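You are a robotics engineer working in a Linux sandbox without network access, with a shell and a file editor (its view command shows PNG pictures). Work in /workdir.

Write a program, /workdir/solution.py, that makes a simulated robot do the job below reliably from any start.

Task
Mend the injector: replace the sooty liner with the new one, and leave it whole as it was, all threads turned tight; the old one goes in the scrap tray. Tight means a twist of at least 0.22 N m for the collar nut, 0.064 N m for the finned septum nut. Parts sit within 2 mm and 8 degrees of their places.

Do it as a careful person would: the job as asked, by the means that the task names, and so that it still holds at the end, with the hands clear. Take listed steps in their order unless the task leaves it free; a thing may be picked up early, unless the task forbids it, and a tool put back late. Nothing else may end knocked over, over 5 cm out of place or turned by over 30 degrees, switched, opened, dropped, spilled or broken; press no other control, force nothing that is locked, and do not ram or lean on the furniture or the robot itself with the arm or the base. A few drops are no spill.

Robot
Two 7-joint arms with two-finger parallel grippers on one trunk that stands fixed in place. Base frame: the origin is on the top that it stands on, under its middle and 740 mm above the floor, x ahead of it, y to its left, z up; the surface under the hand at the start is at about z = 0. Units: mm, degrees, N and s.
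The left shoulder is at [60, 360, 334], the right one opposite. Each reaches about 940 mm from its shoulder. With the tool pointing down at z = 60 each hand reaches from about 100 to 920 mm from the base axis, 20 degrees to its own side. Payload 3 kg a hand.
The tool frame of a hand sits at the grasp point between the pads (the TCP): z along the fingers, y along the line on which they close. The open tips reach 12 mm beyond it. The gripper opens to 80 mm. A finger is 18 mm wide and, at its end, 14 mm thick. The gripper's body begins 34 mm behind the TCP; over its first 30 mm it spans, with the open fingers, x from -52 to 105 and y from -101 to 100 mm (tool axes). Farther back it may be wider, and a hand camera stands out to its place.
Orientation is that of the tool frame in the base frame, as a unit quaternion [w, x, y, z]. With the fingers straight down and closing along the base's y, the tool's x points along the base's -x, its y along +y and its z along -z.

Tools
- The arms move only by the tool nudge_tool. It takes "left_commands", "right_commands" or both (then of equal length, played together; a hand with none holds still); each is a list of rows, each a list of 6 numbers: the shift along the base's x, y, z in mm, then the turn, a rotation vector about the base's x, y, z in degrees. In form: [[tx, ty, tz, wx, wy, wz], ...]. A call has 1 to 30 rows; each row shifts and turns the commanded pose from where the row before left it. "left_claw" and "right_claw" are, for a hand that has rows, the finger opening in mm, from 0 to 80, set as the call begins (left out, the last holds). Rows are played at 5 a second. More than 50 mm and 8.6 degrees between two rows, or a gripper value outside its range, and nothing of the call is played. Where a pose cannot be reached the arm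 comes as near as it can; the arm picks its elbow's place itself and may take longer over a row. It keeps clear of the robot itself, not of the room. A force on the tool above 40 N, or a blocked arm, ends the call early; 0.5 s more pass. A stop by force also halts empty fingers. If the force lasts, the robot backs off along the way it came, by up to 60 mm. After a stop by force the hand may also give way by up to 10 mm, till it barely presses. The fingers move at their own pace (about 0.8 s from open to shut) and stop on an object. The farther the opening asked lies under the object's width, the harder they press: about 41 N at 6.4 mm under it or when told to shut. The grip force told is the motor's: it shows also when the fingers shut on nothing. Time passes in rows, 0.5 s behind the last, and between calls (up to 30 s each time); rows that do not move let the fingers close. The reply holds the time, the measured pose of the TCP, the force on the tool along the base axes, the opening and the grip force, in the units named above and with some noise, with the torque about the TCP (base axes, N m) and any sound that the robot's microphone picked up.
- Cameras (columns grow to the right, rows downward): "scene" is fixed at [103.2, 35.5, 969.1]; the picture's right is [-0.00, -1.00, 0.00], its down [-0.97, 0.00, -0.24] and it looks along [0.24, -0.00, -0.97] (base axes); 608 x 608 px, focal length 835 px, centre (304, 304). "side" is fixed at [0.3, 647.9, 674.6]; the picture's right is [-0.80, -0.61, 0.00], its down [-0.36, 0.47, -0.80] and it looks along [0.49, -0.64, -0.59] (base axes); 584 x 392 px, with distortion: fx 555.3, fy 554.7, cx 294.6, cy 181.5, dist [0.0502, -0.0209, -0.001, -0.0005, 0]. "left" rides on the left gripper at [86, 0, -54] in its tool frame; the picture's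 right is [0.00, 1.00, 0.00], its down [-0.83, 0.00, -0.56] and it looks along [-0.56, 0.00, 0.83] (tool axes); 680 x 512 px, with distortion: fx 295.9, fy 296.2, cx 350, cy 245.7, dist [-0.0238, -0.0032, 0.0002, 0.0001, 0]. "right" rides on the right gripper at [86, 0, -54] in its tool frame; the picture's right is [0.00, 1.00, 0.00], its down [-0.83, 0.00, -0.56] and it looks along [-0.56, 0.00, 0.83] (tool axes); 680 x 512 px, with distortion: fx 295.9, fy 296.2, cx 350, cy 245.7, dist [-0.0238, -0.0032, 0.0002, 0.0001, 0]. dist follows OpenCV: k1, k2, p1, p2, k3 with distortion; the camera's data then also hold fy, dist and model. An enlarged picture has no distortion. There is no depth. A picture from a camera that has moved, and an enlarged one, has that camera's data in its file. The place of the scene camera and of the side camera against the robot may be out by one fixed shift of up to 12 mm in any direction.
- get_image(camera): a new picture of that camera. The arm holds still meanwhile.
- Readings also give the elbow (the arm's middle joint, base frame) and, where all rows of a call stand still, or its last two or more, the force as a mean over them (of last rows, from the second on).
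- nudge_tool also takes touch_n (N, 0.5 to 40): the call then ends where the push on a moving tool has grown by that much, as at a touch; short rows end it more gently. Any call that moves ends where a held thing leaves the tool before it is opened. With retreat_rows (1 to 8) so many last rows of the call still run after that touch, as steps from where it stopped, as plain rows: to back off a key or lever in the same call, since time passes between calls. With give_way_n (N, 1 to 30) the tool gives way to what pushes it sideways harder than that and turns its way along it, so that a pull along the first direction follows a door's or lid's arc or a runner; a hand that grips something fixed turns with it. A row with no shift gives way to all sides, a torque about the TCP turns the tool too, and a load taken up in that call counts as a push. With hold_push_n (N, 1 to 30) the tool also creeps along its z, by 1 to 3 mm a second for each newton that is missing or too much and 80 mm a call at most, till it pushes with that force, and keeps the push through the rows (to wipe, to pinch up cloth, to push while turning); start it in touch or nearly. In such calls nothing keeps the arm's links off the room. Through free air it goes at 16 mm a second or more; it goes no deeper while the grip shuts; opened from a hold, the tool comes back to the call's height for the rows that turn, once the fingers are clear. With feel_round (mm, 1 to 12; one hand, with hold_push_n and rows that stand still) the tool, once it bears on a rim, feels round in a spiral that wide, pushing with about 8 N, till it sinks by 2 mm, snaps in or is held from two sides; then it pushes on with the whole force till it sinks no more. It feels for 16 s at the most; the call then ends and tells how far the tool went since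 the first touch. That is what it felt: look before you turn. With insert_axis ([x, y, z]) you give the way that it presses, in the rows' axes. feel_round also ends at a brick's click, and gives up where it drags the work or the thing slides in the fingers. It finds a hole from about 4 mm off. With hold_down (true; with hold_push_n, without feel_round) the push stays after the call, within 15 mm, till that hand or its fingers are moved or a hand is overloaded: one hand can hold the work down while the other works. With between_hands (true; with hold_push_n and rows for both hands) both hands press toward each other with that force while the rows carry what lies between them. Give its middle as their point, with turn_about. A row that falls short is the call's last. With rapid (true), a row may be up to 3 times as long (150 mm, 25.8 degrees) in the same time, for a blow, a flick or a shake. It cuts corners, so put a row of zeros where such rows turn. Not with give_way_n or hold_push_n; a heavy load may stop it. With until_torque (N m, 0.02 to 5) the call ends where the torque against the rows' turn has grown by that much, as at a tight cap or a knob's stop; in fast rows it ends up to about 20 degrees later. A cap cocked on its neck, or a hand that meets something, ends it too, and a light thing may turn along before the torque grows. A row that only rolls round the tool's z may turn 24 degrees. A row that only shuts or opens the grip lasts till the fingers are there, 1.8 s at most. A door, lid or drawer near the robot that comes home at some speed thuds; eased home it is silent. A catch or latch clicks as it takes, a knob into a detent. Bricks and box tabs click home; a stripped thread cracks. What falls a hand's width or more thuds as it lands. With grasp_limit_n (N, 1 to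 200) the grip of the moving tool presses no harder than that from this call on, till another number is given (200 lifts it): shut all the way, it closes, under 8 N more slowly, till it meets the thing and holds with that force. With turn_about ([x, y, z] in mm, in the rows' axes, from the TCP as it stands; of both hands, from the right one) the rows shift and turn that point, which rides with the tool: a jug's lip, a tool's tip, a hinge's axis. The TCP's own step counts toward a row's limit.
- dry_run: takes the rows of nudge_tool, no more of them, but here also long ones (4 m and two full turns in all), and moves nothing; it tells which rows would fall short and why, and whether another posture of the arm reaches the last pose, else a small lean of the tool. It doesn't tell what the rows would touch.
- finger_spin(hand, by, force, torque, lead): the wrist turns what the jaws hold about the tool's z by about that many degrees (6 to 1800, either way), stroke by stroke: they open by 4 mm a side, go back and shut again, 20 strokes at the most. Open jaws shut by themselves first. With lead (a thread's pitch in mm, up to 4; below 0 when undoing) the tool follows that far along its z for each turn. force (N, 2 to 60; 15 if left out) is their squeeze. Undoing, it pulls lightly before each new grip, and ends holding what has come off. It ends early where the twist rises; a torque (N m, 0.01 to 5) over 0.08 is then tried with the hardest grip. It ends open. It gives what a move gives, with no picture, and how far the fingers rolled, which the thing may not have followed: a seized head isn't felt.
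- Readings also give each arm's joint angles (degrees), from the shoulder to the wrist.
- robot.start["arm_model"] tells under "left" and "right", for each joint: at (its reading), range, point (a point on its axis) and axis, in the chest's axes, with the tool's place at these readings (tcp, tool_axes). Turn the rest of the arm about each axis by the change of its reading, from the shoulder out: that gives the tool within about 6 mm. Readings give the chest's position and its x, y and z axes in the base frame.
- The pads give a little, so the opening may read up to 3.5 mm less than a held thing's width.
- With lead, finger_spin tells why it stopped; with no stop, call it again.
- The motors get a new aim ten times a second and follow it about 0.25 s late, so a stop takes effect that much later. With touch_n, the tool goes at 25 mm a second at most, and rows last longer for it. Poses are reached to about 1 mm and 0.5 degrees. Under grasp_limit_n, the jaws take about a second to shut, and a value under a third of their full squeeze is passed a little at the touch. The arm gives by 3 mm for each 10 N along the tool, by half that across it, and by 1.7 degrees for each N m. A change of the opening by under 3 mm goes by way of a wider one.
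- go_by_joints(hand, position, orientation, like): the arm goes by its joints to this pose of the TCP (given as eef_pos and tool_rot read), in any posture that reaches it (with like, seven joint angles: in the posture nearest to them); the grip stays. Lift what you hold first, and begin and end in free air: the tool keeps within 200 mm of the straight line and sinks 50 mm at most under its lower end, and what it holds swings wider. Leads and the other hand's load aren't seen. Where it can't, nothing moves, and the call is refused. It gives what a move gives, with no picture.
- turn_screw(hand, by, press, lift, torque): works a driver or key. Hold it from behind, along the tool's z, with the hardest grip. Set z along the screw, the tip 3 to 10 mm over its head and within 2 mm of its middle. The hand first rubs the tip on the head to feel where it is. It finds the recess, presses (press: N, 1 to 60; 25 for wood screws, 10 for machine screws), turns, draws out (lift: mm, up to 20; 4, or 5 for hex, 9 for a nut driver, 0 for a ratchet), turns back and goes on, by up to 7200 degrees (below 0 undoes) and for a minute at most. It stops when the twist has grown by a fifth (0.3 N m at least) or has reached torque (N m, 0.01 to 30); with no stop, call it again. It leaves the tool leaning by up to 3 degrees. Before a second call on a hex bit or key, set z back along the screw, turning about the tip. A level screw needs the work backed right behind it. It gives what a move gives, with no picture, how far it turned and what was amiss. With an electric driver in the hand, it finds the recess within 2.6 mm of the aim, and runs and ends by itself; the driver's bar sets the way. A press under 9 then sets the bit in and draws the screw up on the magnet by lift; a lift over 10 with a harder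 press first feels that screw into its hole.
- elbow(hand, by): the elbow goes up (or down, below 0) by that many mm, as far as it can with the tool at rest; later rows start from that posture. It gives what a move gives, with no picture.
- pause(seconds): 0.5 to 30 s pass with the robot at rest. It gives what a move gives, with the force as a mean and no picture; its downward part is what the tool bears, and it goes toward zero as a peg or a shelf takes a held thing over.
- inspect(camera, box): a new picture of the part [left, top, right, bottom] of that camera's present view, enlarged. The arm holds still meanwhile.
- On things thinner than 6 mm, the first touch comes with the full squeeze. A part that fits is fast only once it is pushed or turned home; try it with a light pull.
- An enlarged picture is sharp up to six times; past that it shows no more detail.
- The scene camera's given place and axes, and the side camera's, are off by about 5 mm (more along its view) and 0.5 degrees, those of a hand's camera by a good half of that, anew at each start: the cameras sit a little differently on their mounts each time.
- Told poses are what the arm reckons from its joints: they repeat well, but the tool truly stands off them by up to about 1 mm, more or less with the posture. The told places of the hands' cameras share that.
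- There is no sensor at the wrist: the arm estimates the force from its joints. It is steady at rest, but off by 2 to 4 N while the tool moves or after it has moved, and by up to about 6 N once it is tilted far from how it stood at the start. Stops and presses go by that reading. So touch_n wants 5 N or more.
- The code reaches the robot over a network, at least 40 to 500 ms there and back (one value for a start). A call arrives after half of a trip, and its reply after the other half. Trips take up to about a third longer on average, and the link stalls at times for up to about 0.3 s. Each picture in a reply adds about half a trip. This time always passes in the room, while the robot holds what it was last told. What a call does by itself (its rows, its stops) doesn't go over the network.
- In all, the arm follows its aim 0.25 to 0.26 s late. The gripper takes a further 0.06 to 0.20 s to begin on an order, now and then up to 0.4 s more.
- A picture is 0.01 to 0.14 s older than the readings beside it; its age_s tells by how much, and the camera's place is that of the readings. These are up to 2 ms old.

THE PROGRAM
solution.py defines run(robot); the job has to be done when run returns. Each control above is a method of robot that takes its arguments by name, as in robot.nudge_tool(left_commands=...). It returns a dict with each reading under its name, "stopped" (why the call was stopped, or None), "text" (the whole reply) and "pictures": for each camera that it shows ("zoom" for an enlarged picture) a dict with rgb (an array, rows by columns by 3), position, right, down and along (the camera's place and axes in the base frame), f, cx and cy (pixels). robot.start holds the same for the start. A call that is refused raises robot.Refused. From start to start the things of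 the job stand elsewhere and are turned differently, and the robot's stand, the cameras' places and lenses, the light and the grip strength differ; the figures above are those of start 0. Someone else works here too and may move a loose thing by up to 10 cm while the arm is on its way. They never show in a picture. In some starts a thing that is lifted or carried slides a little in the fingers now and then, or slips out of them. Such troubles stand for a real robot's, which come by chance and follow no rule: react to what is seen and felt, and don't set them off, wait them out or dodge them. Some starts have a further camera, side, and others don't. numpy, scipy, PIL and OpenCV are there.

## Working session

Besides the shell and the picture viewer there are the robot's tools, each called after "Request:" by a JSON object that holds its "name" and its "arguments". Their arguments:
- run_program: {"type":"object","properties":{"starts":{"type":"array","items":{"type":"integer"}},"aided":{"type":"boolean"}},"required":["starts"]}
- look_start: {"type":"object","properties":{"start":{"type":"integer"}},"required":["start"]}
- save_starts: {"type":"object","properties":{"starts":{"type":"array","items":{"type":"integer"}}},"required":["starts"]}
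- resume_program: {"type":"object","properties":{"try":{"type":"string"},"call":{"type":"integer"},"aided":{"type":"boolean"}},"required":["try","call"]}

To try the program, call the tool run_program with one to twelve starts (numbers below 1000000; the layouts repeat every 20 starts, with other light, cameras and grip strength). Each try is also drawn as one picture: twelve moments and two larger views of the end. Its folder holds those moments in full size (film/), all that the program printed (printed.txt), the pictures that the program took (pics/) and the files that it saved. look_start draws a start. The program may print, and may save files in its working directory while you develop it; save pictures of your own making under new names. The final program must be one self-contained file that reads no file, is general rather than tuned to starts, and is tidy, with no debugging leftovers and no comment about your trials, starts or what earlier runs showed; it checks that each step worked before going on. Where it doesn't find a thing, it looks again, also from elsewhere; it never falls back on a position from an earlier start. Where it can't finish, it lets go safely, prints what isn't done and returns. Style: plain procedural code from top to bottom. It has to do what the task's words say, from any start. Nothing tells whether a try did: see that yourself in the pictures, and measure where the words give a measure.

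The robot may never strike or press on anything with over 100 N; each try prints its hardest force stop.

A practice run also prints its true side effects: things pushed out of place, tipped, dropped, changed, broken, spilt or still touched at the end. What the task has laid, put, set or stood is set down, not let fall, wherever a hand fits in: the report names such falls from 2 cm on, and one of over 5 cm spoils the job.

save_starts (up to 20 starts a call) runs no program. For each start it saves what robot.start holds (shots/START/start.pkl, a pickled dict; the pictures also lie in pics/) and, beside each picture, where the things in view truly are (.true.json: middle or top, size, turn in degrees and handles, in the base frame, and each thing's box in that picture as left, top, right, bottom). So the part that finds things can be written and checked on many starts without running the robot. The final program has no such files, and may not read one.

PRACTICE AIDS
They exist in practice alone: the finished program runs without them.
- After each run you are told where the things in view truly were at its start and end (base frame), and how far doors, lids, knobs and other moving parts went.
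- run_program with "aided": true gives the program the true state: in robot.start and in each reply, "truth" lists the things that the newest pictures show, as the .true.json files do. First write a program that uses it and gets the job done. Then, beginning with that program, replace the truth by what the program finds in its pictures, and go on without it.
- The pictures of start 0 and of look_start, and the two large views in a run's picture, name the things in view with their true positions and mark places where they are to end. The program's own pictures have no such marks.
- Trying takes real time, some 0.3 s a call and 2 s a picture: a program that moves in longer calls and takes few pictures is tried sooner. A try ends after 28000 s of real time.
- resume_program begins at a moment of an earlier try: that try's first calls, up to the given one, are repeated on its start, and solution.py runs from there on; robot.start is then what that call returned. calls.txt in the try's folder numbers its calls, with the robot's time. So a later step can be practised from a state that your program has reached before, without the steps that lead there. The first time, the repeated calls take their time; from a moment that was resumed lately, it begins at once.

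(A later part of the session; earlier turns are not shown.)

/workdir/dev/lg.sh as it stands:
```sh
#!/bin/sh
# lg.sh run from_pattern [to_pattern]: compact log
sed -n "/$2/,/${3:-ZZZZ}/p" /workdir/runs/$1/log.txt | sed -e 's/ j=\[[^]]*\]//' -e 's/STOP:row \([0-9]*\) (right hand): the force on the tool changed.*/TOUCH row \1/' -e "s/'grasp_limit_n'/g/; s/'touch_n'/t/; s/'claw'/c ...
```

Request:
{"name": "run_program", "arguments": {"starts": [211,212,213,215,216,206,204,214,217,218,210,201], "aided": true}}

```text
start 211: the program ran to its end; ended at 348 s after 237 calls; force stops 1, the hardest at 40 N; side effects: none; picture: runs/019_start211/film.png
truly, at the start (base frame, mm): injector base middle [198.0, -42.0, 42.0], turned -123.0 degrees; liner middle [234.0, 130.0, 47.0], turned -91.0 degrees; collar nut middle [198.0, -42.0, 83.0], turned -123.0 degrees; finned septum nut middle [198.0, -42.0, 123.0], turned -123.0 degrees; heat guard middle [198.0, -42.0, 77.0], turned -123.0 degrees; scrap tray top [234.0, -248.0, 4.0], turned -79.0 degrees; injector leaflet middle [502.0, -107.0, 133.0], turned -84.0 degrees; purple glove carton middle [530.0, -435.0, 35.0], turned -96.0 degrees
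truly, at the end (base frame, mm): injector base middle [197.0, -42.0, 42.0], turned -123.0 degrees; liner middle [197.0, -43.0, 61.0], turned -98.0 degrees; collar nut middle [197.0, -42.0, 83.0], turned -111.0 degrees; finned septum nut middle [197.0, -42.0, 123.0], turned -124.0 degrees; heat guard middle [197.0, -42.0, 77.0], turned -123.0 degrees; sooty liner middle [233.0, -247.0, 8.0], turned -179.0 degrees; scrap tray top [233.0, -250.0, 4.0], turned -79.0 degrees; new liner stand middle [225.0, 130.0, 21.0], turned -91.0 degrees; scrap tray middle [233.0, -250.0, 11.0], turned -79.0 degrees; injector leaflet middle [502.0, -107.0, 133.0], turned -84.0 degrees; green wipes box middle [530.0, 335.0, 40.0], turned -82.0 degrees
The injector is mended.

start 212: the program ran to its end; ended at 389 s after 237 calls; force stops 0; side effects: none; picture: runs/019_start212/film.png
truly, at the start (base frame, mm): injector base middle [341.0, -44.0, 42.0], turned -97.0 degrees; liner middle [301.0, 110.0, 47.0], turned -89.0 degrees; collar nut middle [341.0, -44.0, 83.0], turned -97.0 degrees; finned septum nut middle [341.0, -44.0, 123.0], turned -97.0 degrees; heat guard middle [341.0, -44.0, 77.0], turned -97.0 degrees; scrap tray top [305.0, -269.0, 4.0], turned -81.0 degrees; purple glove carton middle [580.0, -435.0, 35.0], turned -96.0 degrees; injector leaflet middle [570.0, -112.0, 133.0], turned -93.0 degrees; new liner stand middle [293.0, 110.0, 21.0], turned -89.0 degrees; green wipes box middle [580.0, 335.0, 40.0], turned -82.0 degrees
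truly, at the end (base frame, mm): injector base middle [340.0, -44.0, 42.0], turned -97.0 degrees; liner middle [340.0, -44.0, 61.0], turned -105.0 degrees; collar nut middle [340.0, -44.0, 83.0], turned -154.0 degrees; finned septum nut middle [340.0, -43.0, 123.0], turned -97.0 degrees; heat guard middle [340.0, -44.0, 77.0], turned -98.0 degrees; scrap tray top [305.0, -270.0, 4.0], turned -81.0 degrees; injector leaflet middle [570.0, -112.0, 133.0], turned -93.0 degrees; new liner stand middle [293.0, 110.0, 21.0], turned -89.0 degrees; scrap tray middle [305.0, -270.0, 11.0], turned -81.0 degrees; centrifuge stop key middle [451.0, 754.0, 166.0], slid to -0.0 (shut 0.0, open 2.0); centrifuge start key middle [451.0, 794.0, 166.0], slid to -0.0 (shut 0.0, open 2.0); green wipes box middle [580.0, 335.0, 40.0], turned -82.0 degrees
truly, parts that move: centrifuge stop key slides from 0 (shut) to 2 (open) mm: -0 at the start, -0 to -0 on the way, -0 at the end; centrifuge start key slides from 0 (shut) to 2 (open) mm: -0 at the start, -0 to -0 on the way, -0 at the end
The injector is mended.

start 213: the program ran to its end; ended at 405 s after 257 calls; force stops 0; side effects: none; picture: runs/019_start213/film.png
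truly, at the start (base frame, mm): injector base middle [206.0, -20.0, 42.0], turned -105.0 degrees; liner middle [248.0, 140.0, 47.0], turned -90.0 degrees; collar nut middle [206.0, -20.0, 83.0], turned -105.0 degrees; finned septum nut middle [206.0, -20.0, 123.0], turned -105.0 degrees; heat guard middle [206.0, -20.0, 77.0], turned -105.0 degrees; scrap tray top [249.0, -274.0, 4.0], turned -104.0 degrees; purple glove carton middle [530.0, -435.0, 35.0], turned -96.0 degrees; injector leaflet middle [493.0, -63.0, 133.0], turned -88.0 degrees; green wipes box middle [530.0, 335.0, 40.0], turned -82.0 degrees; scrap tray middle [249.0, -274.0, 11.0], turned -104.0 degrees
truly, at the end (base frame, mm): injector base middle [206.0, -21.0, 42.0], turned -106.0 degrees; liner middle [206.0, -20.0, 61.0], turned -134.0 degrees; collar nut middle [206.0, -21.0, 83.0], turned -161.0 degrees; finned septum nut middle [205.0, -21.0, 123.0], turned -107.0 degrees; heat guard middle [206.0, -21.0, 77.0], turned -106.0 degrees; sooty liner middle [248.0, -273.0, 8.0], turned -23.0 degrees; scrap tray top [248.0, -275.0, 4.0], turned -104.0 degrees; new liner stand middle [240.0, 140.0, 21.0], turned -90.0 degrees; injector leaflet middle [493.0, -63.0, 133.0], turned -88.0 degrees; scrap tray middle [248.0, -275.0, 11.0], turned -104.0 degrees; centrifuge stop key middle [401.0, 754.0, 166.0], slid to -0.0 (shut 0.0, open 2.0); green wipes box middle [530.0, 335.0, 40.0], turned -82.0 degrees
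truly, parts that move: centrifuge stop key slides from 0 (shut) to 2 (open) mm: -0 at the start, -0 to -0 on the way, -0 at the end
The injector is mended.

start 215: the program ran to its end; ended at 360 s after 237 calls; force stops 0; side effects: none; picture: runs/019_start215/film.png
truly, at the start (base frame, mm): injector base middle [323.0, -70.0, 42.0], turned -99.0 degrees; liner middle [288.0, 123.0, 47.0], turned -79.0 degrees; collar nut middle [323.0, -70.0, 83.0], turned -99.0 degrees; finned septum nut middle [323.0, -70.0, 123.0], turned -99.0 degrees; heat guard middle [323.0, -70.0, 77.0], turned -99.0 degrees; scrap tray top [291.0, -289.0, 4.0], turned -73.0 degrees; injector leaflet middle [560.0, -93.0, 133.0], turned -94.0 degrees; purple glove carton middle [580.0, -435.0, 35.0], turned -96.0 degrees; green wipes box middle [580.0, 335.0, 40.0], turned -82.0 degrees; scrap tray middle [291.0, -289.0, 11.0], turned -73.0 degrees; new liner stand middle [281.0, 121.0, 21.0], turned -79.0 degrees
truly, at the end (base frame, mm): injector base middle [323.0, -70.0, 42.0], turned -99.0 degrees; liner middle [324.0, -70.0, 61.0], turned -98.0 degrees; collar nut middle [323.0, -70.0, 83.0], turned -144.0 degrees; finned septum nut middle [324.0, -71.0, 123.0], turned -99.0 degrees; heat guard middle [323.0, -70.0, 77.0], turned -100.0 degrees; sooty liner middle [291.0, -290.0, 8.0], turned -12.0 degrees; scrap tray top [291.0, -289.0, 4.0], turned -73.0 degrees; injector leaflet middle [560.0, -93.0, 133.0], turned -94.0 degrees; new liner stand middle [281.0, 122.0, 21.0], turned -79.0 degrees; scrap tray middle [291.0, -289.0, 11.0], turned -73.0 degrees; centrifuge stop key middle [452.0, 754.0, 166.0], slid to -0.0 (shut 0.0, open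 2.0); centrifuge start key middle [452.0, 794.0, 166.0], slid to -0.0 (shut 0.0, open 2.0); green wipes box middle [580.0, 335.0, 40.0], turned -82.0 degrees
truly, parts that move: centrifuge stop key slides from 0 (shut) to 2 (open) mm: -0 at the start, -0 to -0 on the way, -0 at the end; centrifuge start key slides from 0 (shut) to 2 (open) mm: -0 at the start, -0 to -0 on the way, -0 at the end
The injector is mended.

start 216: the program ran to its end; ended at 184 s after 144 calls; force stops 0; side effects: none; picture: runs/019_start216/film.png
truly, at the start (base frame, mm): injector base middle [181.0, 70.0, 42.0], turned -95.0 degrees; liner middle [148.0, 222.0, 47.0], turned -103.0 degrees; collar nut middle [181.0, 70.0, 83.0], turned -95.0 degrees; finned septum nut middle [181.0, 70.0, 123.0], turned -95.0 degrees; heat guard middle [181.0, 70.0, 77.0], turned -95.0 degrees; scrap tray top [127.0, -110.0, 4.0], turned -88.0 degrees; green wipes box middle [430.0, 435.0, 40.0], turned -82.0 degrees; injector leaflet middle [405.0, 26.0, 133.0], turned -94.0 degrees; purple glove carton middle [430.0, -335.0, 35.0], turned -96.0 degrees
truly, at the end (base frame, mm): injector base middle [180.0, 69.0, 42.0], turned -95.0 degrees; liner middle [148.0, 222.0, 47.0], turned -103.0 degrees; collar nut middle [220.0, -100.0, 9.0], turned 173.0 degrees; finned septum nut middle [220.0, -99.0, 43.0], turned -161.0 degrees; heat guard middle [240.0, 210.0, 37.0], turned -101.0 degrees; sooty liner middle [127.0, -107.0, 8.0], turned -9.0 degrees; scrap tray top [127.0, -113.0, 4.0], turned -88.0 degrees; new liner stand middle [140.0, 224.0, 21.0], turned -103.0 degrees; injector leaflet middle [405.0, 26.0, 133.0], turned -94.0 degrees; scrap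 tray middle [127.0, -113.0, 11.0], turned -88.0 degrees; green wipes box middle [430.0, 435.0, 40.0], turned -82.0 degrees
Stopped: the hand can't reach the new liner. Not done: fit the new liner, fit the head, tighten the collar nut, tighten the septum nut, fit the guard.

start 206: the program ran to its end; ended at 374 s after 238 calls; force stops 0; side effects: none; picture: runs/019_start206/film.png
truly, at the start (base frame, mm): injector base middle [248.0, 70.0, 42.0], turned -128.0 degrees; liner middle [198.0, 240.0, 47.0], turned -90.0 degrees; finned septum nut middle [248.0, 70.0, 123.0], turned -128.0 degrees; heat guard middle [248.0, 70.0, 77.0], turned -128.0 degrees; scrap tray top [203.0, -150.0, 4.0], turned -86.0 degrees; green wipes box middle [480.0, 435.0, 40.0], turned -82.0 degrees; injector leaflet middle [464.0, 57.0, 133.0], turned -87.0 degrees; purple glove carton middle [480.0, -335.0, 35.0], turned -96.0 degrees; new liner stand middle [190.0, 240.0, 21.0], turned -90.0 degrees
truly, at the end (base frame, mm): injector base middle [248.0, 69.0, 42.0], turned -128.0 degrees; liner middle [248.0, 69.0, 61.0], turned -125.0 degrees; collar nut middle [248.0, 69.0, 83.0], turned -174.0 degrees; finned septum nut middle [248.0, 69.0, 123.0], turned -128.0 degrees; heat guard middle [248.0, 69.0, 77.0], turned -129.0 degrees; sooty liner middle [201.0, -150.0, 8.0], turned -125.0 degrees; scrap tray top [204.0, -151.0, 4.0], turned -85.0 degrees; injector leaflet middle [464.0, 57.0, 133.0], turned -87.0 degrees; new liner stand middle [189.0, 240.0, 21.0], turned -90.0 degrees; scrap tray middle [204.0, -151.0, 11.0], turned -85.0 degrees; green wipes box middle [480.0, 435.0, 40.0], turned -82.0 degrees; centrifuge stop key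 middle [352.0, 854.0, 166.0], slid to -0.0 (shut 0.0, open 2.0)
truly, parts that move: centrifuge stop key slides from 0 (shut) to 2 (open) mm: -0 at the start, -0 to -0 on the way, -0 at the end
The injector is mended.

start 204: the program ran to its end; ended at 349 s after 237 calls; force stops 0; side effects: none; picture: runs/019_start204/film.png
truly, at the start (base frame, mm): injector base middle [350.0, -13.0, 42.0], turned -65.0 degrees; liner middle [288.0, 182.0, 47.0], turned -89.0 degrees; collar nut middle [350.0, -13.0, 83.0], turned -65.0 degrees; finned septum nut middle [350.0, -13.0, 123.0], turned -65.0 degrees; heat guard middle [350.0, -13.0, 77.0], turned -65.0 degrees; scrap tray top [269.0, -203.0, 4.0], turned -96.0 degrees; injector leaflet middle [569.0, 13.0, 133.0], turned -93.0 degrees; green wipes box middle [580.0, 385.0, 40.0], turned -82.0 degrees; purple glove carton middle [580.0, -385.0, 35.0], turned -96.0 degrees; new liner stand middle [280.0, 182.0, 21.0], turned -89.0 degrees
truly, at the end (base frame, mm): injector base middle [349.0, -14.0, 42.0], turned -65.0 degrees; liner middle [349.0, -15.0, 61.0], turned -108.0 degrees; collar nut middle [349.0, -14.0, 83.0], turned -133.0 degrees; finned septum nut middle [349.0, -15.0, 123.0], turned -66.0 degrees; heat guard middle [349.0, -14.0, 77.0], turned -66.0 degrees; scrap tray top [269.0, -205.0, 4.0], turned -96.0 degrees; injector leaflet middle [569.0, 13.0, 133.0], turned -93.0 degrees; scrap tray middle [269.0, -205.0, 11.0], turned -96.0 degrees; new liner stand middle [280.0, 182.0, 21.0], turned -89.0 degrees; green wipes box middle [580.0, 385.0, 40.0], turned -82.0 degrees
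The injector is mended.

start 214: the program ran to its end; ended at 356 s after 239 calls; force stops 0; side effects: none; picture: runs/019_start214/film.png
truly, at the start (base frame, mm): injector base middle [244.0, 79.0, 42.0], turned -144.0 degrees; liner middle [298.0, 240.0, 47.0], turned -90.0 degrees; collar nut middle [244.0, 79.0, 83.0], turned -144.0 degrees; finned septum nut middle [244.0, 79.0, 123.0], turned -144.0 degrees; heat guard middle [244.0, 79.0, 77.0], turned -144.0 degrees; scrap tray top [304.0, -191.0, 4.0], turned -82.0 degrees; green wipes box middle [580.0, 435.0, 40.0], turned -82.0 degrees; injector leaflet middle [542.0, 1.0, 133.0], turned -86.0 degrees; purple glove carton middle [580.0, -335.0, 35.0], turned -96.0 degrees; new liner stand middle [290.0, 240.0, 21.0], turned -90.0 degrees
truly, at the end (base frame, mm): injector base middle [244.0, 79.0, 42.0], turned -144.0 degrees; liner middle [244.0, 79.0, 61.0], turned -131.0 degrees; collar nut middle [244.0, 79.0, 83.0], turned 160.0 degrees; finned septum nut middle [245.0, 79.0, 123.0], turned -144.0 degrees; heat guard middle [244.0, 79.0, 77.0], turned -143.0 degrees; scrap tray top [304.0, -193.0, 4.0], turned -82.0 degrees; new liner stand middle [290.0, 240.0, 21.0], turned -90.0 degrees; injector leaflet middle [542.0, 1.0, 133.0], turned -86.0 degrees; scrap tray middle [304.0, -193.0, 11.0], turned -82.0 degrees; green wipes box middle [580.0, 435.0, 40.0], turned -82.0 degrees
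The injector is mended.

start 217: the program ran to its end; ended at 416 s after 242 calls; force stops 0; side effects: none; picture: runs/019_start217/film.png
truly, at the start (base frame, mm): injector base middle [330.0, 76.0, 42.0], turned -133.0 degrees; liner middle [299.0, 273.0, 47.0], turned -79.0 degrees; collar nut middle [330.0, 76.0, 83.0], turned -133.0 degrees; finned septum nut middle [330.0, 76.0, 123.0], turned -133.0 degrees; heat guard middle [330.0, 76.0, 77.0], turned -133.0 degrees; scrap tray top [297.0, -117.0, 4.0], turned -100.0 degrees; injector leaflet middle [563.0, 153.0, 133.0], turned -93.0 degrees; green wipes box middle [580.0, 485.0, 40.0], turned -82.0 degrees; new liner stand middle [291.0, 271.0, 21.0], turned -79.0 degrees; purple glove carton middle [580.0, -285.0, 35.0], turned -96.0 degrees; scrap tray middle [297.0, -117.0, 11.0], turned -100.0 degrees
truly, at the end (base frame, mm): injector base middle [330.0, 75.0, 42.0], turned -133.0 degrees; liner middle [330.0, 75.0, 61.0], turned -133.0 degrees; collar nut middle [330.0, 75.0, 83.0], turned -179.0 degrees; finned septum nut middle [330.0, 75.0, 123.0], turned -133.0 degrees; heat guard middle [330.0, 75.0, 77.0], turned -134.0 degrees; sooty liner middle [299.0, -114.0, 8.0], turned -170.0 degrees; scrap tray top [298.0, -120.0, 4.0], turned -100.0 degrees; injector leaflet middle [563.0, 153.0, 133.0], turned -93.0 degrees; scrap tray middle [298.0, -120.0, 11.0], turned -100.0 degrees; new liner stand middle [292.0, 271.0, 21.0], turned -80.0 degrees; green wipes box middle [580.0, 485.0, 40.0], turned -82.0 degrees
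The injector is mended.

start 218: the program ran to its end; ended at 352 s after 237 calls; force stops 0; side effects: none; picture: runs/019_start218/film.png
truly, at the start (base frame, mm): injector base middle [208.0, 62.0, 42.0], turned -47.0 degrees; liner middle [340.0, 229.0, 47.0], turned -91.0 degrees; collar nut middle [208.0, 62.0, 83.0], turned -47.0 degrees; finned septum nut middle [208.0, 62.0, 123.0], turned -47.0 degrees; heat guard middle [208.0, 62.0, 77.0], turned -47.0 degrees; scrap tray top [356.0, -148.0, 4.0], turned -71.0 degrees; purple glove carton middle [630.0, -335.0, 35.0], turned -96.0 degrees; injector leaflet middle [624.0, -6.0, 133.0], turned -90.0 degrees; green wipes box middle [630.0, 435.0, 40.0], turned -82.0 degrees; new liner stand middle [332.0, 230.0, 21.0], turned -91.0 degrees; scrap tray middle [356.0, -148.0, 11.0], turned -71.0 degrees
truly, at the end (base frame, mm): injector base middle [208.0, 62.0, 42.0], turned -48.0 degrees; liner middle [208.0, 62.0, 61.0], turned -88.0 degrees; collar nut middle [208.0, 62.0, 83.0], turned -98.0 degrees; finned septum nut middle [208.0, 62.0, 123.0], turned -48.0 degrees; heat guard middle [208.0, 62.0, 77.0], turned -48.0 degrees; sooty liner middle [355.0, -146.0, 8.0], turned 18.0 degrees; scrap tray top [356.0, -151.0, 4.0], turned -70.0 degrees; new liner stand middle [332.0, 230.0, 21.0], turned -91.0 degrees; scrap tray middle [356.0, -151.0, 11.0], turned -70.0 degrees; green wipes box middle [630.0, 435.0, 40.0], turned -82.0 degrees; injector leaflet middle [624.0, -6.0, 133.0], turned -90.0 degrees
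The injector is mended.

start 210: the program ran to its end; ended at 406 s after 239 calls; force stops 0; side effects: none; picture: runs/019_start210/film.png
truly, at the start (base frame, mm): injector base middle [309.0, 67.0, 42.0], turned -60.0 degrees; liner middle [298.0, 240.0, 47.0], turned -90.0 degrees; collar nut middle [309.0, 67.0, 83.0], turned -60.0 degrees; finned septum nut middle [309.0, 67.0, 123.0], turned -60.0 degrees; heat guard middle [309.0, 67.0, 77.0], turned -60.0 degrees; scrap tray top [304.0, -121.0, 4.0], turned -97.0 degrees; green wipes box middle [580.0, 435.0, 40.0], turned -82.0 degrees; injector leaflet middle [565.0, 47.0, 133.0], turned -89.0 degrees; purple glove carton middle [580.0, -335.0, 35.0], turned -96.0 degrees; new liner stand middle [290.0, 240.0, 21.0], turned -90.0 degrees
truly, at the end (base frame, mm): injector base middle [309.0, 66.0, 42.0], turned -61.0 degrees; liner middle [309.0, 66.0, 61.0], turned -140.0 degrees; collar nut middle [309.0, 66.0, 83.0], turned -108.0 degrees; finned septum nut middle [309.0, 66.0, 123.0], turned -61.0 degrees; heat guard middle [309.0, 66.0, 77.0], turned -61.0 degrees; sooty liner middle [304.0, -119.0, 8.0], turned -8.0 degrees; injector leaflet middle [565.0, 47.0, 133.0], turned -89.0 degrees; new liner stand middle [290.0, 240.0, 21.0], turned -90.0 degrees; scrap tray middle [305.0, -123.0, 11.0], turned -97.0 degrees; green wipes box middle [580.0, 435.0, 40.0], turned -82.0 degrees
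The injector is mended.

start 201: the program ran to its end; ended at 357 s after 237 calls; force stops 0; side effects: none; picture: runs/019_start201/film.png
truly, at the start (base frame, mm): injector base middle [240.0, 44.0, 42.0], turned -70.0 degrees; liner middle [332.0, 220.0, 47.0], turned -88.0 degrees; collar nut middle [240.0, 44.0, 83.0], turned -70.0 degrees; finned septum nut middle [240.0, 44.0, 123.0], turned -70.0 degrees; heat guard middle [240.0, 44.0, 77.0], turned -70.0 degrees; scrap tray top [322.0, -175.0, 4.0], turned -122.0 degrees; purple glove carton middle [630.0, -335.0, 35.0], turned -96.0 degrees; injector leaflet middle [593.0, 50.0, 133.0], turned -101.0 degrees; green wipes box middle [630.0, 435.0, 40.0], turned -82.0 degrees; new liner stand middle [324.0, 220.0, 21.0], turned -88.0 degrees; scrap tray middle [322.0, -175.0, 11.0], turned -122.0 degrees
truly, at the end (base frame, mm): injector base middle [240.0, 42.0, 42.0], turned -71.0 degrees; liner middle [240.0, 42.0, 61.0], turned -88.0 degrees; collar nut middle [240.0, 42.0, 83.0], turned -131.0 degrees; finned septum nut middle [240.0, 43.0, 123.0], turned -72.0 degrees; heat guard middle [240.0, 42.0, 77.0], turned -70.0 degrees; sooty liner middle [323.0, -174.0, 8.0], turned -34.0 degrees; scrap tray top [321.0, -178.0, 4.0], turned -122.0 degrees; new liner stand middle [323.0, 220.0, 21.0], turned -88.0 degrees; scrap tray middle [321.0, -178.0, 11.0], turned -122.0 degrees; injector leaflet middle [593.0, 50.0, 133.0], turned -101.0 degrees; green wipes box middle [630.0, 435.0, 40.0], turned -82.0 degrees
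The injector is mended.
```

```bash
cd /workdir; W=330 dev/lg.sh 019_start211 '> tighten_collar' '> fit_guard'; W=330 dev/lg.sh 019_start216 '> fetch_new_liner'
```

```text
> tighten_collar
 #176 t=224.2 [-0.8,0.3,-20.2,1.4]{t: 6} -> p=[194.9,-40.6,105.4] y=66.6 F=[1.5,1.1,0.9] Tz=0.07 o=48.4 g=0.0  
 #177 t=225.2 [1.2,-0.6,-5.1,0.3]{t: 6} -> p=[196.5,-40.8,100.6] y=67.0 F=[1.5,-0.6,0.7] Tz=0.07 o=48.4 g=0.0  
 > stroke 66.89 160 -70 12 33 1
  #178 t=227.2 [0.0,0.0,0.0,159.9] -> p=[196.7,-40.9,100.6] y=-132.8 F=[1.7,0.0,-0.1] Tz=0.03 o=48.4 g=0.1  
  #179 t=229.1 [0.0,0.0,0.0,0.0]{g: 12,c: 0} -> p=[197.6,-41.8,100.7] y=-133.0 F=[6.2,-0.5,-0.3] Tz=0.13 o=32.8 g=9.0  
  #180 t=231.8 [0.0,0.0,-1.0,-230.0] -> p=[197.1,-42.1,99.7] y=-3.7 F=[2.4,-1.9,-1.1] Tz=0.07 o=32.8 g=8.9  
  #181 t=232.8 [0.0,0.0,0.0,0.0]{c: 42} -> p=[196.4,-41.2,100.0] y=-3.1 F=[0.5,0.2,-1.0] Tz=0.11 o=41.8 g=0.1  
  #182 t=233.6 [0.0,0.0,1.0,0.0] -> p=[196.4,-41.3,100.0] y=-3.1 F=[0.6,0.1,-1.0] Tz=0.13 o=41.8 g=0.0  
 > stroke 66.89 160 -70 12 33 1
  #183 t=236.1 [0.0,0.0,0.0,230.0] -> p=[196.3,-41.2,99.9] y=-132.5 F=[1.7,0.0,-0.5] Tz=-0.04 o=41.8 g=0.1  
  #184 t=237.7 [0.0,0.0,0.0,0.0]{g: 12,c: 0} -> p=[197.2,-42.1,100.4] y=-133.2 F=[4.1,-3.6,0.6] Tz=0.02 o=33.6 g=12.6  
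  #185 t=240.4 [0.0,0.0,-1.0,-230.0] -> p=[197.5,-41.9,99.7] y=-3.6 F=[2.1,-2.4,-0.7] Tz=0.11 o=33.6 g=12.4  
  #186 t=241.4 [0.0,0.0,0.0,0.0]{c: 42} -> p=[196.8,-41.2,99.7] y=-2.9 F=[1.7,0.5,-0.2] Tz=0.0 o=41.5 g=0.0  
  #187 t=242.1 [0.0,0.0,1.0,0.0] -> p=[196.9,-41.3,100.7] y=-2.9 F=[1.8,-0.3,-0.1] Tz=0.16 o=41.5 g=0.1  
 > stroke 66.89 160 -70 12 33 0
  #188 t=244.7 [0.0,0.0,0.0,229.8] -> p=[196.6,-41.0,100.1] y=-132.8 F=[0.9,-0.1,-0.9] Tz=0.09 o=41.5 g=0.0  
  #189 t=246.0 [0.0,0.0,0.0,0.0]{g: 12,c: 0} -> p=[197.3,-41.9,100.1] y=-133.1 F=[4.1,-2.3,-1.2] Tz=-0.04 o=33.6 g=12.2  
  #190 t=248.6 [0.0,0.0,0.0,-230.0] -> p=[197.6,-41.9,100.5] y=-4.1 F=[5.0,-2.6,0.0] Tz=0.17 o=32.8 g=8.5  
  #191 t=249.9 [0.0,0.0,0.0,0.0]{c: 42} -> p=[197.5,-41.9,100.5] y=-4.1 F=[0.4,0.2,-0.2] Tz=-0.09 o=41.8 g=0.0  
 > stroke 66.89 160 -70 12 33 0
  #192 t=252.8 [0.0,0.0,0.0,231.0] -> p=[196.3,-40.9,100.4] y=-131.8 F=[1.4,0.5,0.0] Tz=0.03 o=41.8 g=0.0  
  #193 t=254.5 [0.0,0.0,0.0,0.0]{g: 12,c: 0} -> p=[197.4,-41.9,100.2] y=-132.4 F=[3.0,-2.3,0.5] Tz=-0.01 o=33.4 g=12.5  
  #194 t=257.1 [0.0,0.0,0.0,-230.0] -> p=[197.2,-41.8,99.7] y=-2.6 F=[4.2,-2.5,-1.7] Tz=0.03 o=33.4 g=12.3  
  #195 t=258.0 [0.0,0.0,0.0,0.0]{c: 42} -> p=[196.6,-41.2,100.6] y=-2.4 F=[2.5,-1.1,-2.2] Tz=-0.05 o=42.4 g=0.0  
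 > spun_tight 66.89 540 26 0.28 1.30
  #196 t=259.5 [0.0,0.0,0.0,89.3] -> p=[196.6,-41.1,100.2] y=87.4 F=[1.4,-0.1,-0.9] Tz=-0.02 o=42.4 g=0.2  
  #197 t=287.7 [0,0,0,0]{'hand': 'right','by': 540,'force': 26,'torque': 0.3,'lead': 1.3} -> p=[197.6,-42.3,99.1] y=115.4 F=[0.3,-0.4,1.2] Tz=0.04 o=50.6 g=0.1 STOP:t the wrist rose to the torque asked for ['fingers rolled: 196.0','strokes: 4','stopped: the twist at the wrist rose to the torque asked for']
 < spun_tight = True
 > stroke 66.89 20 -5 30 33
  #198 t=288.6 [0.0,0.0,0.0,-28.5] -> p=[197.5,-42.4,99.2] y=86.7 F=[1.1,-0.1,0.1] Tz=-0.04 o=50.6 g=0.1  
  #199 t=290.2 [0.0,0.0,0.0,0.0]{g: 30,c: 0} -> p=[197.5,-42.3,99.1] y=87.0 F=[-0.1,0.6,-0.2] Tz=-0.1 o=32.5 g=26.4  
  #200 t=291.6 [0.0,0.0,0.0,-25.0] -> p=[197.5,-42.1,99.1] y=62.1 F=[1.9,-0.4,-0.6] Tz=-0.05 o=33.2 g=25.0  
  #201 t=292.6 [0.0,0.0,0.0,0.0]{c: 42} -> p=[197.5,-42.1,99.1] y=62.1 F=[1.5,-0.3,-0.7] Tz=-0.05 o=42.2 g=0.1  
> tighten_septum_nut
 #202 t=293.6 [0.0,0.0,26.9,0.0] -> p=[197.2,-42.1,126.2] y=62.0 F=[1.4,0.2,-0.1] Tz=-0.01 o=42.2 g=0.0  
 > spun_tight 66.89 720 8 0.08 1.00
  #203 t=294.5 [0.0,0.0,0.0,24.9] -> p=[197.4,-42.0,126.3] y=87.1 F=[0.8,0.5,-0.3] Tz=0.02 o=42.2 g=0.0  
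  #204 t=307.2 [0,0,0,0]{'hand': 'right','by': 720,'force': 8,'torque': 0.1,'lead': 1.0} -> p=[196.7,-41.7,125.9] y=82.8 F=[3.0,-1.1,0.2] Tz=0.06 o=45.7 g=0.1 STOP:t the wrist rose to the torque asked for ['fingers rolled: 1.0','strokes: 2','stopped: the twist at the wrist rose to the torque asked for']
 < spun_tight = True
 > stroke 66.89 20 -10 13 30
  #205 t=307.9 [0.0,0.0,0.0,4.1] -> p=[196.7,-41.6,125.9] y=87.1 F=[2.2,-0.4,-0.2] Tz=0.03 o=45.7 g=0.1  
  #206 t=309.9 [0.0,0.0,0.0,0.0]{g: 13,c: 0} -> p=[196.7,-41.6,125.8] y=87.1 F=[2.6,-0.7,0.1] Tz=-0.06 o=29.3 g=13.1  
  #207 t=310.8 [0.0,0.0,0.0,-30.0] -> p=[197.1,-41.6,125.8] y=57.0 F=[0.8,1.0,0.1] Tz=0.12 o=29.3 g=12.8  
  #208 t=311.8 [0.0,0.0,0.0,0.0]{c: 42} -> p=[197.1,-41.6,125.7] y=57.0 F=[-0.2,0.9,0.1] Tz=0.13 o=42.2 g=0.0  
 #209 t=312.5 [0.0,0.0,0.0,9.9] -> p=[197.1,-41.6,125.7] y=67.0 F=[1.0,0.4,-0.4] Tz=0.04 o=42.2 g=0.0  
 #210 t=313.6 [0.0,0.0,30.3,0.0] -> p=[196.7,-42.1,156.1] y=66.9 F=[1.1,0.9,-0.5] Tz=-0.02 o=42.2 g=0.0  
> fit_guard
 > fetch_new_liner
  #127 t=175.4 [37.9,243.1,0.0,-8.7]{c: 26} -> p=[163.8,135.7,183.1] y=82.0 F=[-1.7,-1.5,-0.8] Tz=-0.09 o=26.0 g=0.1  
  #128 t=176.2 [-0.1,-0.4,-27.1,0.4]{c: 26} -> p=[163.3,135.4,155.3] y=82.6 F=[-0.3,-0.6,-1.4] Tz=-0.13 o=26.0 g=0.1  
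  #129 dry right hand would fall short: row 1,2 (row 1: the arm would meet the other arm; short by 33.0 mm and 0.0 degrees; no clear posture reaches the last po
  #130 dry right hand would fall short: row 1,2 (row 1: the arm would meet the other arm; short by 33.0 mm and 8.0 degrees; no clear posture reaches the last po
  #131 dry right hand would fall short: row 1,2 (row 1: the arm would meet the other arm; short by 33.0 mm and 16.0 degrees; no clear posture reaches the last p
  #132 dry right hand would fall short: row 1,2 (row 1: the arm would meet the other arm; short by 33.0 mm and 8.0 degrees; no clear posture reaches the last po
  #133 dry right hand would fall short: row 1,2 (row 1: the arm would meet the other arm; short by 33.0 mm and 25.0 degrees; no clear posture reaches the last p
  #134 dry right hand would fall short: row 1,2 (row 1: the arm would meet the other arm; short by 33.0 mm and 16.0 degrees; no clear posture reaches the last p
  #135 t=178.5 l [140.4,10.3,-0.4,-4.5] -> p=[540.5,499.6,420.2] y=16.2 F=[0.4,0.1,-1.0] Tz=-0.1 o=80.0 g=0.1  
  #136 t=180.5 l [0,0,0,0]{'hand': 'left','position': [540.5,499.6,420.2],'orientation': [0.002,-0.141,0.99,0.0],'like': [45.0,-11.2,-60.4,118.0,-1.8,72.9,1.5]} -> p=[540.6,499.4,419.9] y=16.3 F=[1.3,-0.9,-0.4] Tz=0.0 o=80.0 g=0.0  
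  #137 dry right hand would fall short: row 2 (row 2: the arm would meet the robot's body; short by 31.0 mm and 0.0 degrees; no clear posture reaches the last po
  #138 dry right hand would fall short: row 2 (row 2: the arm would meet the robot's body; short by 23.0 mm and 0.0 degrees; no clear posture reaches the last po
  #139 dry right hand would fall short: row 2 (row 2: the arm would meet the robot's body; short by 23.0 mm and 0.0 degrees; no clear posture reaches the last po
  #140 dry right hand would fall short: row 1,2 (row 1: the arm would meet the other arm; short by 6.0 mm and 1.0 degrees; no clear posture reaches the last pos
  #141 dry right hand would fall short: row 2 (row 2: the arm would meet the robot's body; short by 23.0 mm and 0.0 degrees; no clear posture reaches the last po
  #142 dry right hand would fall short: row 1,2 (row 1: the arm would meet the other arm; short by 18.0 mm and 9.0 degrees; no clear posture reaches the last po
 ! fetch_new_liner RuntimeError("the hand can't reach the new liner")
! fit_new_liner RuntimeError("the hand can't reach the new liner")
> let_go
 #143 t=182.3 [0.0,0.0,0.0,0.0]{c: 41.0} -> p=[163.4,135.3,155.3] y=82.6 F=[-0.4,-1.4,-0.6] Tz=-0.21 o=41.0 g=0.0  
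#144 t=183.9 [0.0,0.0,104.7,0.0] -> p=[163.4,135.2,259.6] y=82.6 F=[-1.5,-0.5,-1.1] Tz=-0.18 o=41.0 g=0.2  
```

```bash
cd /workdir && for d in runs/019_*; do echo $d; grep -A3 '> spun_tight' $d/log.txt | grep -o "\['fingers.*\|STOP.*" | cut -c1-250; done; grep -h "rose\|finger" runs/019_start201/log.txt | cut -c1-600
```

```text
runs/019_start201
STOP:t the wrist rose to the torque asked for ['fingers rolled: 190.0', 'strokes: 4', 'stopped: the twist at the wrist rose to the torque asked for']
STOP:t the wrist rose to the torque asked for ['fingers rolled: 2.0', 'strokes: 2', 'stopped: the twist at the wrist rose to the torque asked for']
runs/019_start204
STOP:t the wrist rose to the torque asked for ['fingers rolled: 174.0', 'strokes: 4', 'stopped: the twist at the wrist rose to the torque asked for']
STOP:t the wrist rose to the torque asked for ['fingers rolled: 1.0', 'strokes: 2', 'stopped: the twist at the wrist rose to the torque asked for']
runs/019_start206
STOP:t the wrist rose to the torque asked for ['fingers rolled: 175.0', 'strokes: 4', 'stopped: the twist at the wrist rose to the torque asked for']
STOP:t the wrist rose to the torque asked for ['fingers rolled: 0.0', 'strokes: 2', 'stopped: the twist at the wrist rose to the torque asked for']
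runs/019_start210
STOP:t the wrist rose to the torque asked for ['fingers rolled: 175.0', 'strokes: 4', 'stopped: the twist at the wrist rose to the torque asked for']
STOP:t the wrist rose to the torque asked for ['fingers rolled: 2.0', 'strokes: 2', 'stopped: the twist at the wrist rose to the torque asked for']
runs/019_start211
STOP:t the wrist rose to the torque asked for ['fingers rolled: 196.0', 'strokes: 4', 'stopped: the twist at the wrist rose to the torque asked for']
STOP:t the wrist rose to the torque asked for ['fingers rolled: 1.0', 'strokes: 2', 'stopped: the twist at the wrist rose to the torque asked for']
runs/019_start212
STOP:t the wrist rose to the torque asked for ['fingers rolled: 124.0', 'strokes: 4', 'stopped: the twist at the wrist rose to the torque asked for']
STOP:t the wrist rose to the torque asked for ['fingers rolled: 2.0', 'strokes: 2', 'stopped: the twist at the wrist rose to the torque asked for']
runs/019_start213
STOP:t the wrist rose to the torque asked for ['fingers rolled: 191.0', 'strokes: 4', 'stopped: the twist at the wrist rose to the torque asked for']
STOP:t the wrist rose to the torque asked for ['fingers rolled: 3.0', 'strokes: 2', 'stopped: the twist at the wrist rose to the torque asked for']
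runs/019_start214
STOP:t the wrist rose to the torque asked for ['fingers rolled: 139.0', 'strokes: 4', 'stopped: the twist at the wrist rose to the torque asked for']
STOP:t the wrist rose to the torque asked for ['fingers rolled: 2.0', 'strokes: 2', 'stopped: the twist at the wrist rose to the torque asked for']
runs/019_start215
STOP:t the wrist rose to the torque asked for ['fingers rolled: 165.0', 'strokes: 4', 'stopped: the twist at the wrist rose to the torque asked for']
STOP:t the wrist rose to the torque asked for ['fingers rolled: 1.0', 'strokes: 2', 'stopped: the twist at the wrist rose to the torque asked for']
runs/019_start216
runs/019_start217
STOP:t the wrist rose to the torque asked for ['fingers rolled: 164.0', 'strokes: 4', 'stopped: the twist at the wrist rose to the torque asked for']
STOP:t the wrist rose to the torque asked for ['fingers rolled: 2.0', 'strokes: 2', 'stopped: the twist at the wrist rose to the torque asked for']
runs/019_start218
STOP:t the wrist rose to the torque asked for ['fingers rolled: 164.0', 'strokes: 4', 'stopped: the twist at the wrist rose to the torque asked for']
STOP:t the wrist rose to the torque asked for ['fingers rolled: 2.0', 'strokes: 2', 'stopped: the twist at the wrist rose to the torque asked for']
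  #197 t=294.6 r [0, 0, 0, 0]{'hand': 'right', 'by': 540, 'force': 26, 'torque': 0.3, 'lead': 1.3} -> p=[239.5, 43.3, 99.1] y=124.1 j=[21, 13, 41, 148, -23, 24, -42] F=[-0.2, 0.1, 0.5] Tz=0.09 o=50.5 g=0.1 STOP:t the wrist rose to the torque asked for ['fingers rolled: 190.0', 'strokes: 4', 'stopped: the twist at the wrist rose to the torque asked for']
  #204 t=314.8 r [0, 0, 0, 0]{'hand': 'right', 'by': 720, 'force': 8, 'torque': 0.1, 'lead': 1.0} -> p=[240.1, 43.2, 126.0] y=80.5 j=[28, 6, 36, 148, -9, 27, -8] F=[-0.9, 1.2, 1.1] Tz=0.08 o=46.5 g=0.0 STOP:t the wrist rose to the torque asked for ['fingers rolled: 2.0', 'strokes: 2', 'stopped: the twist at the wrist rose to the torque asked for']
```

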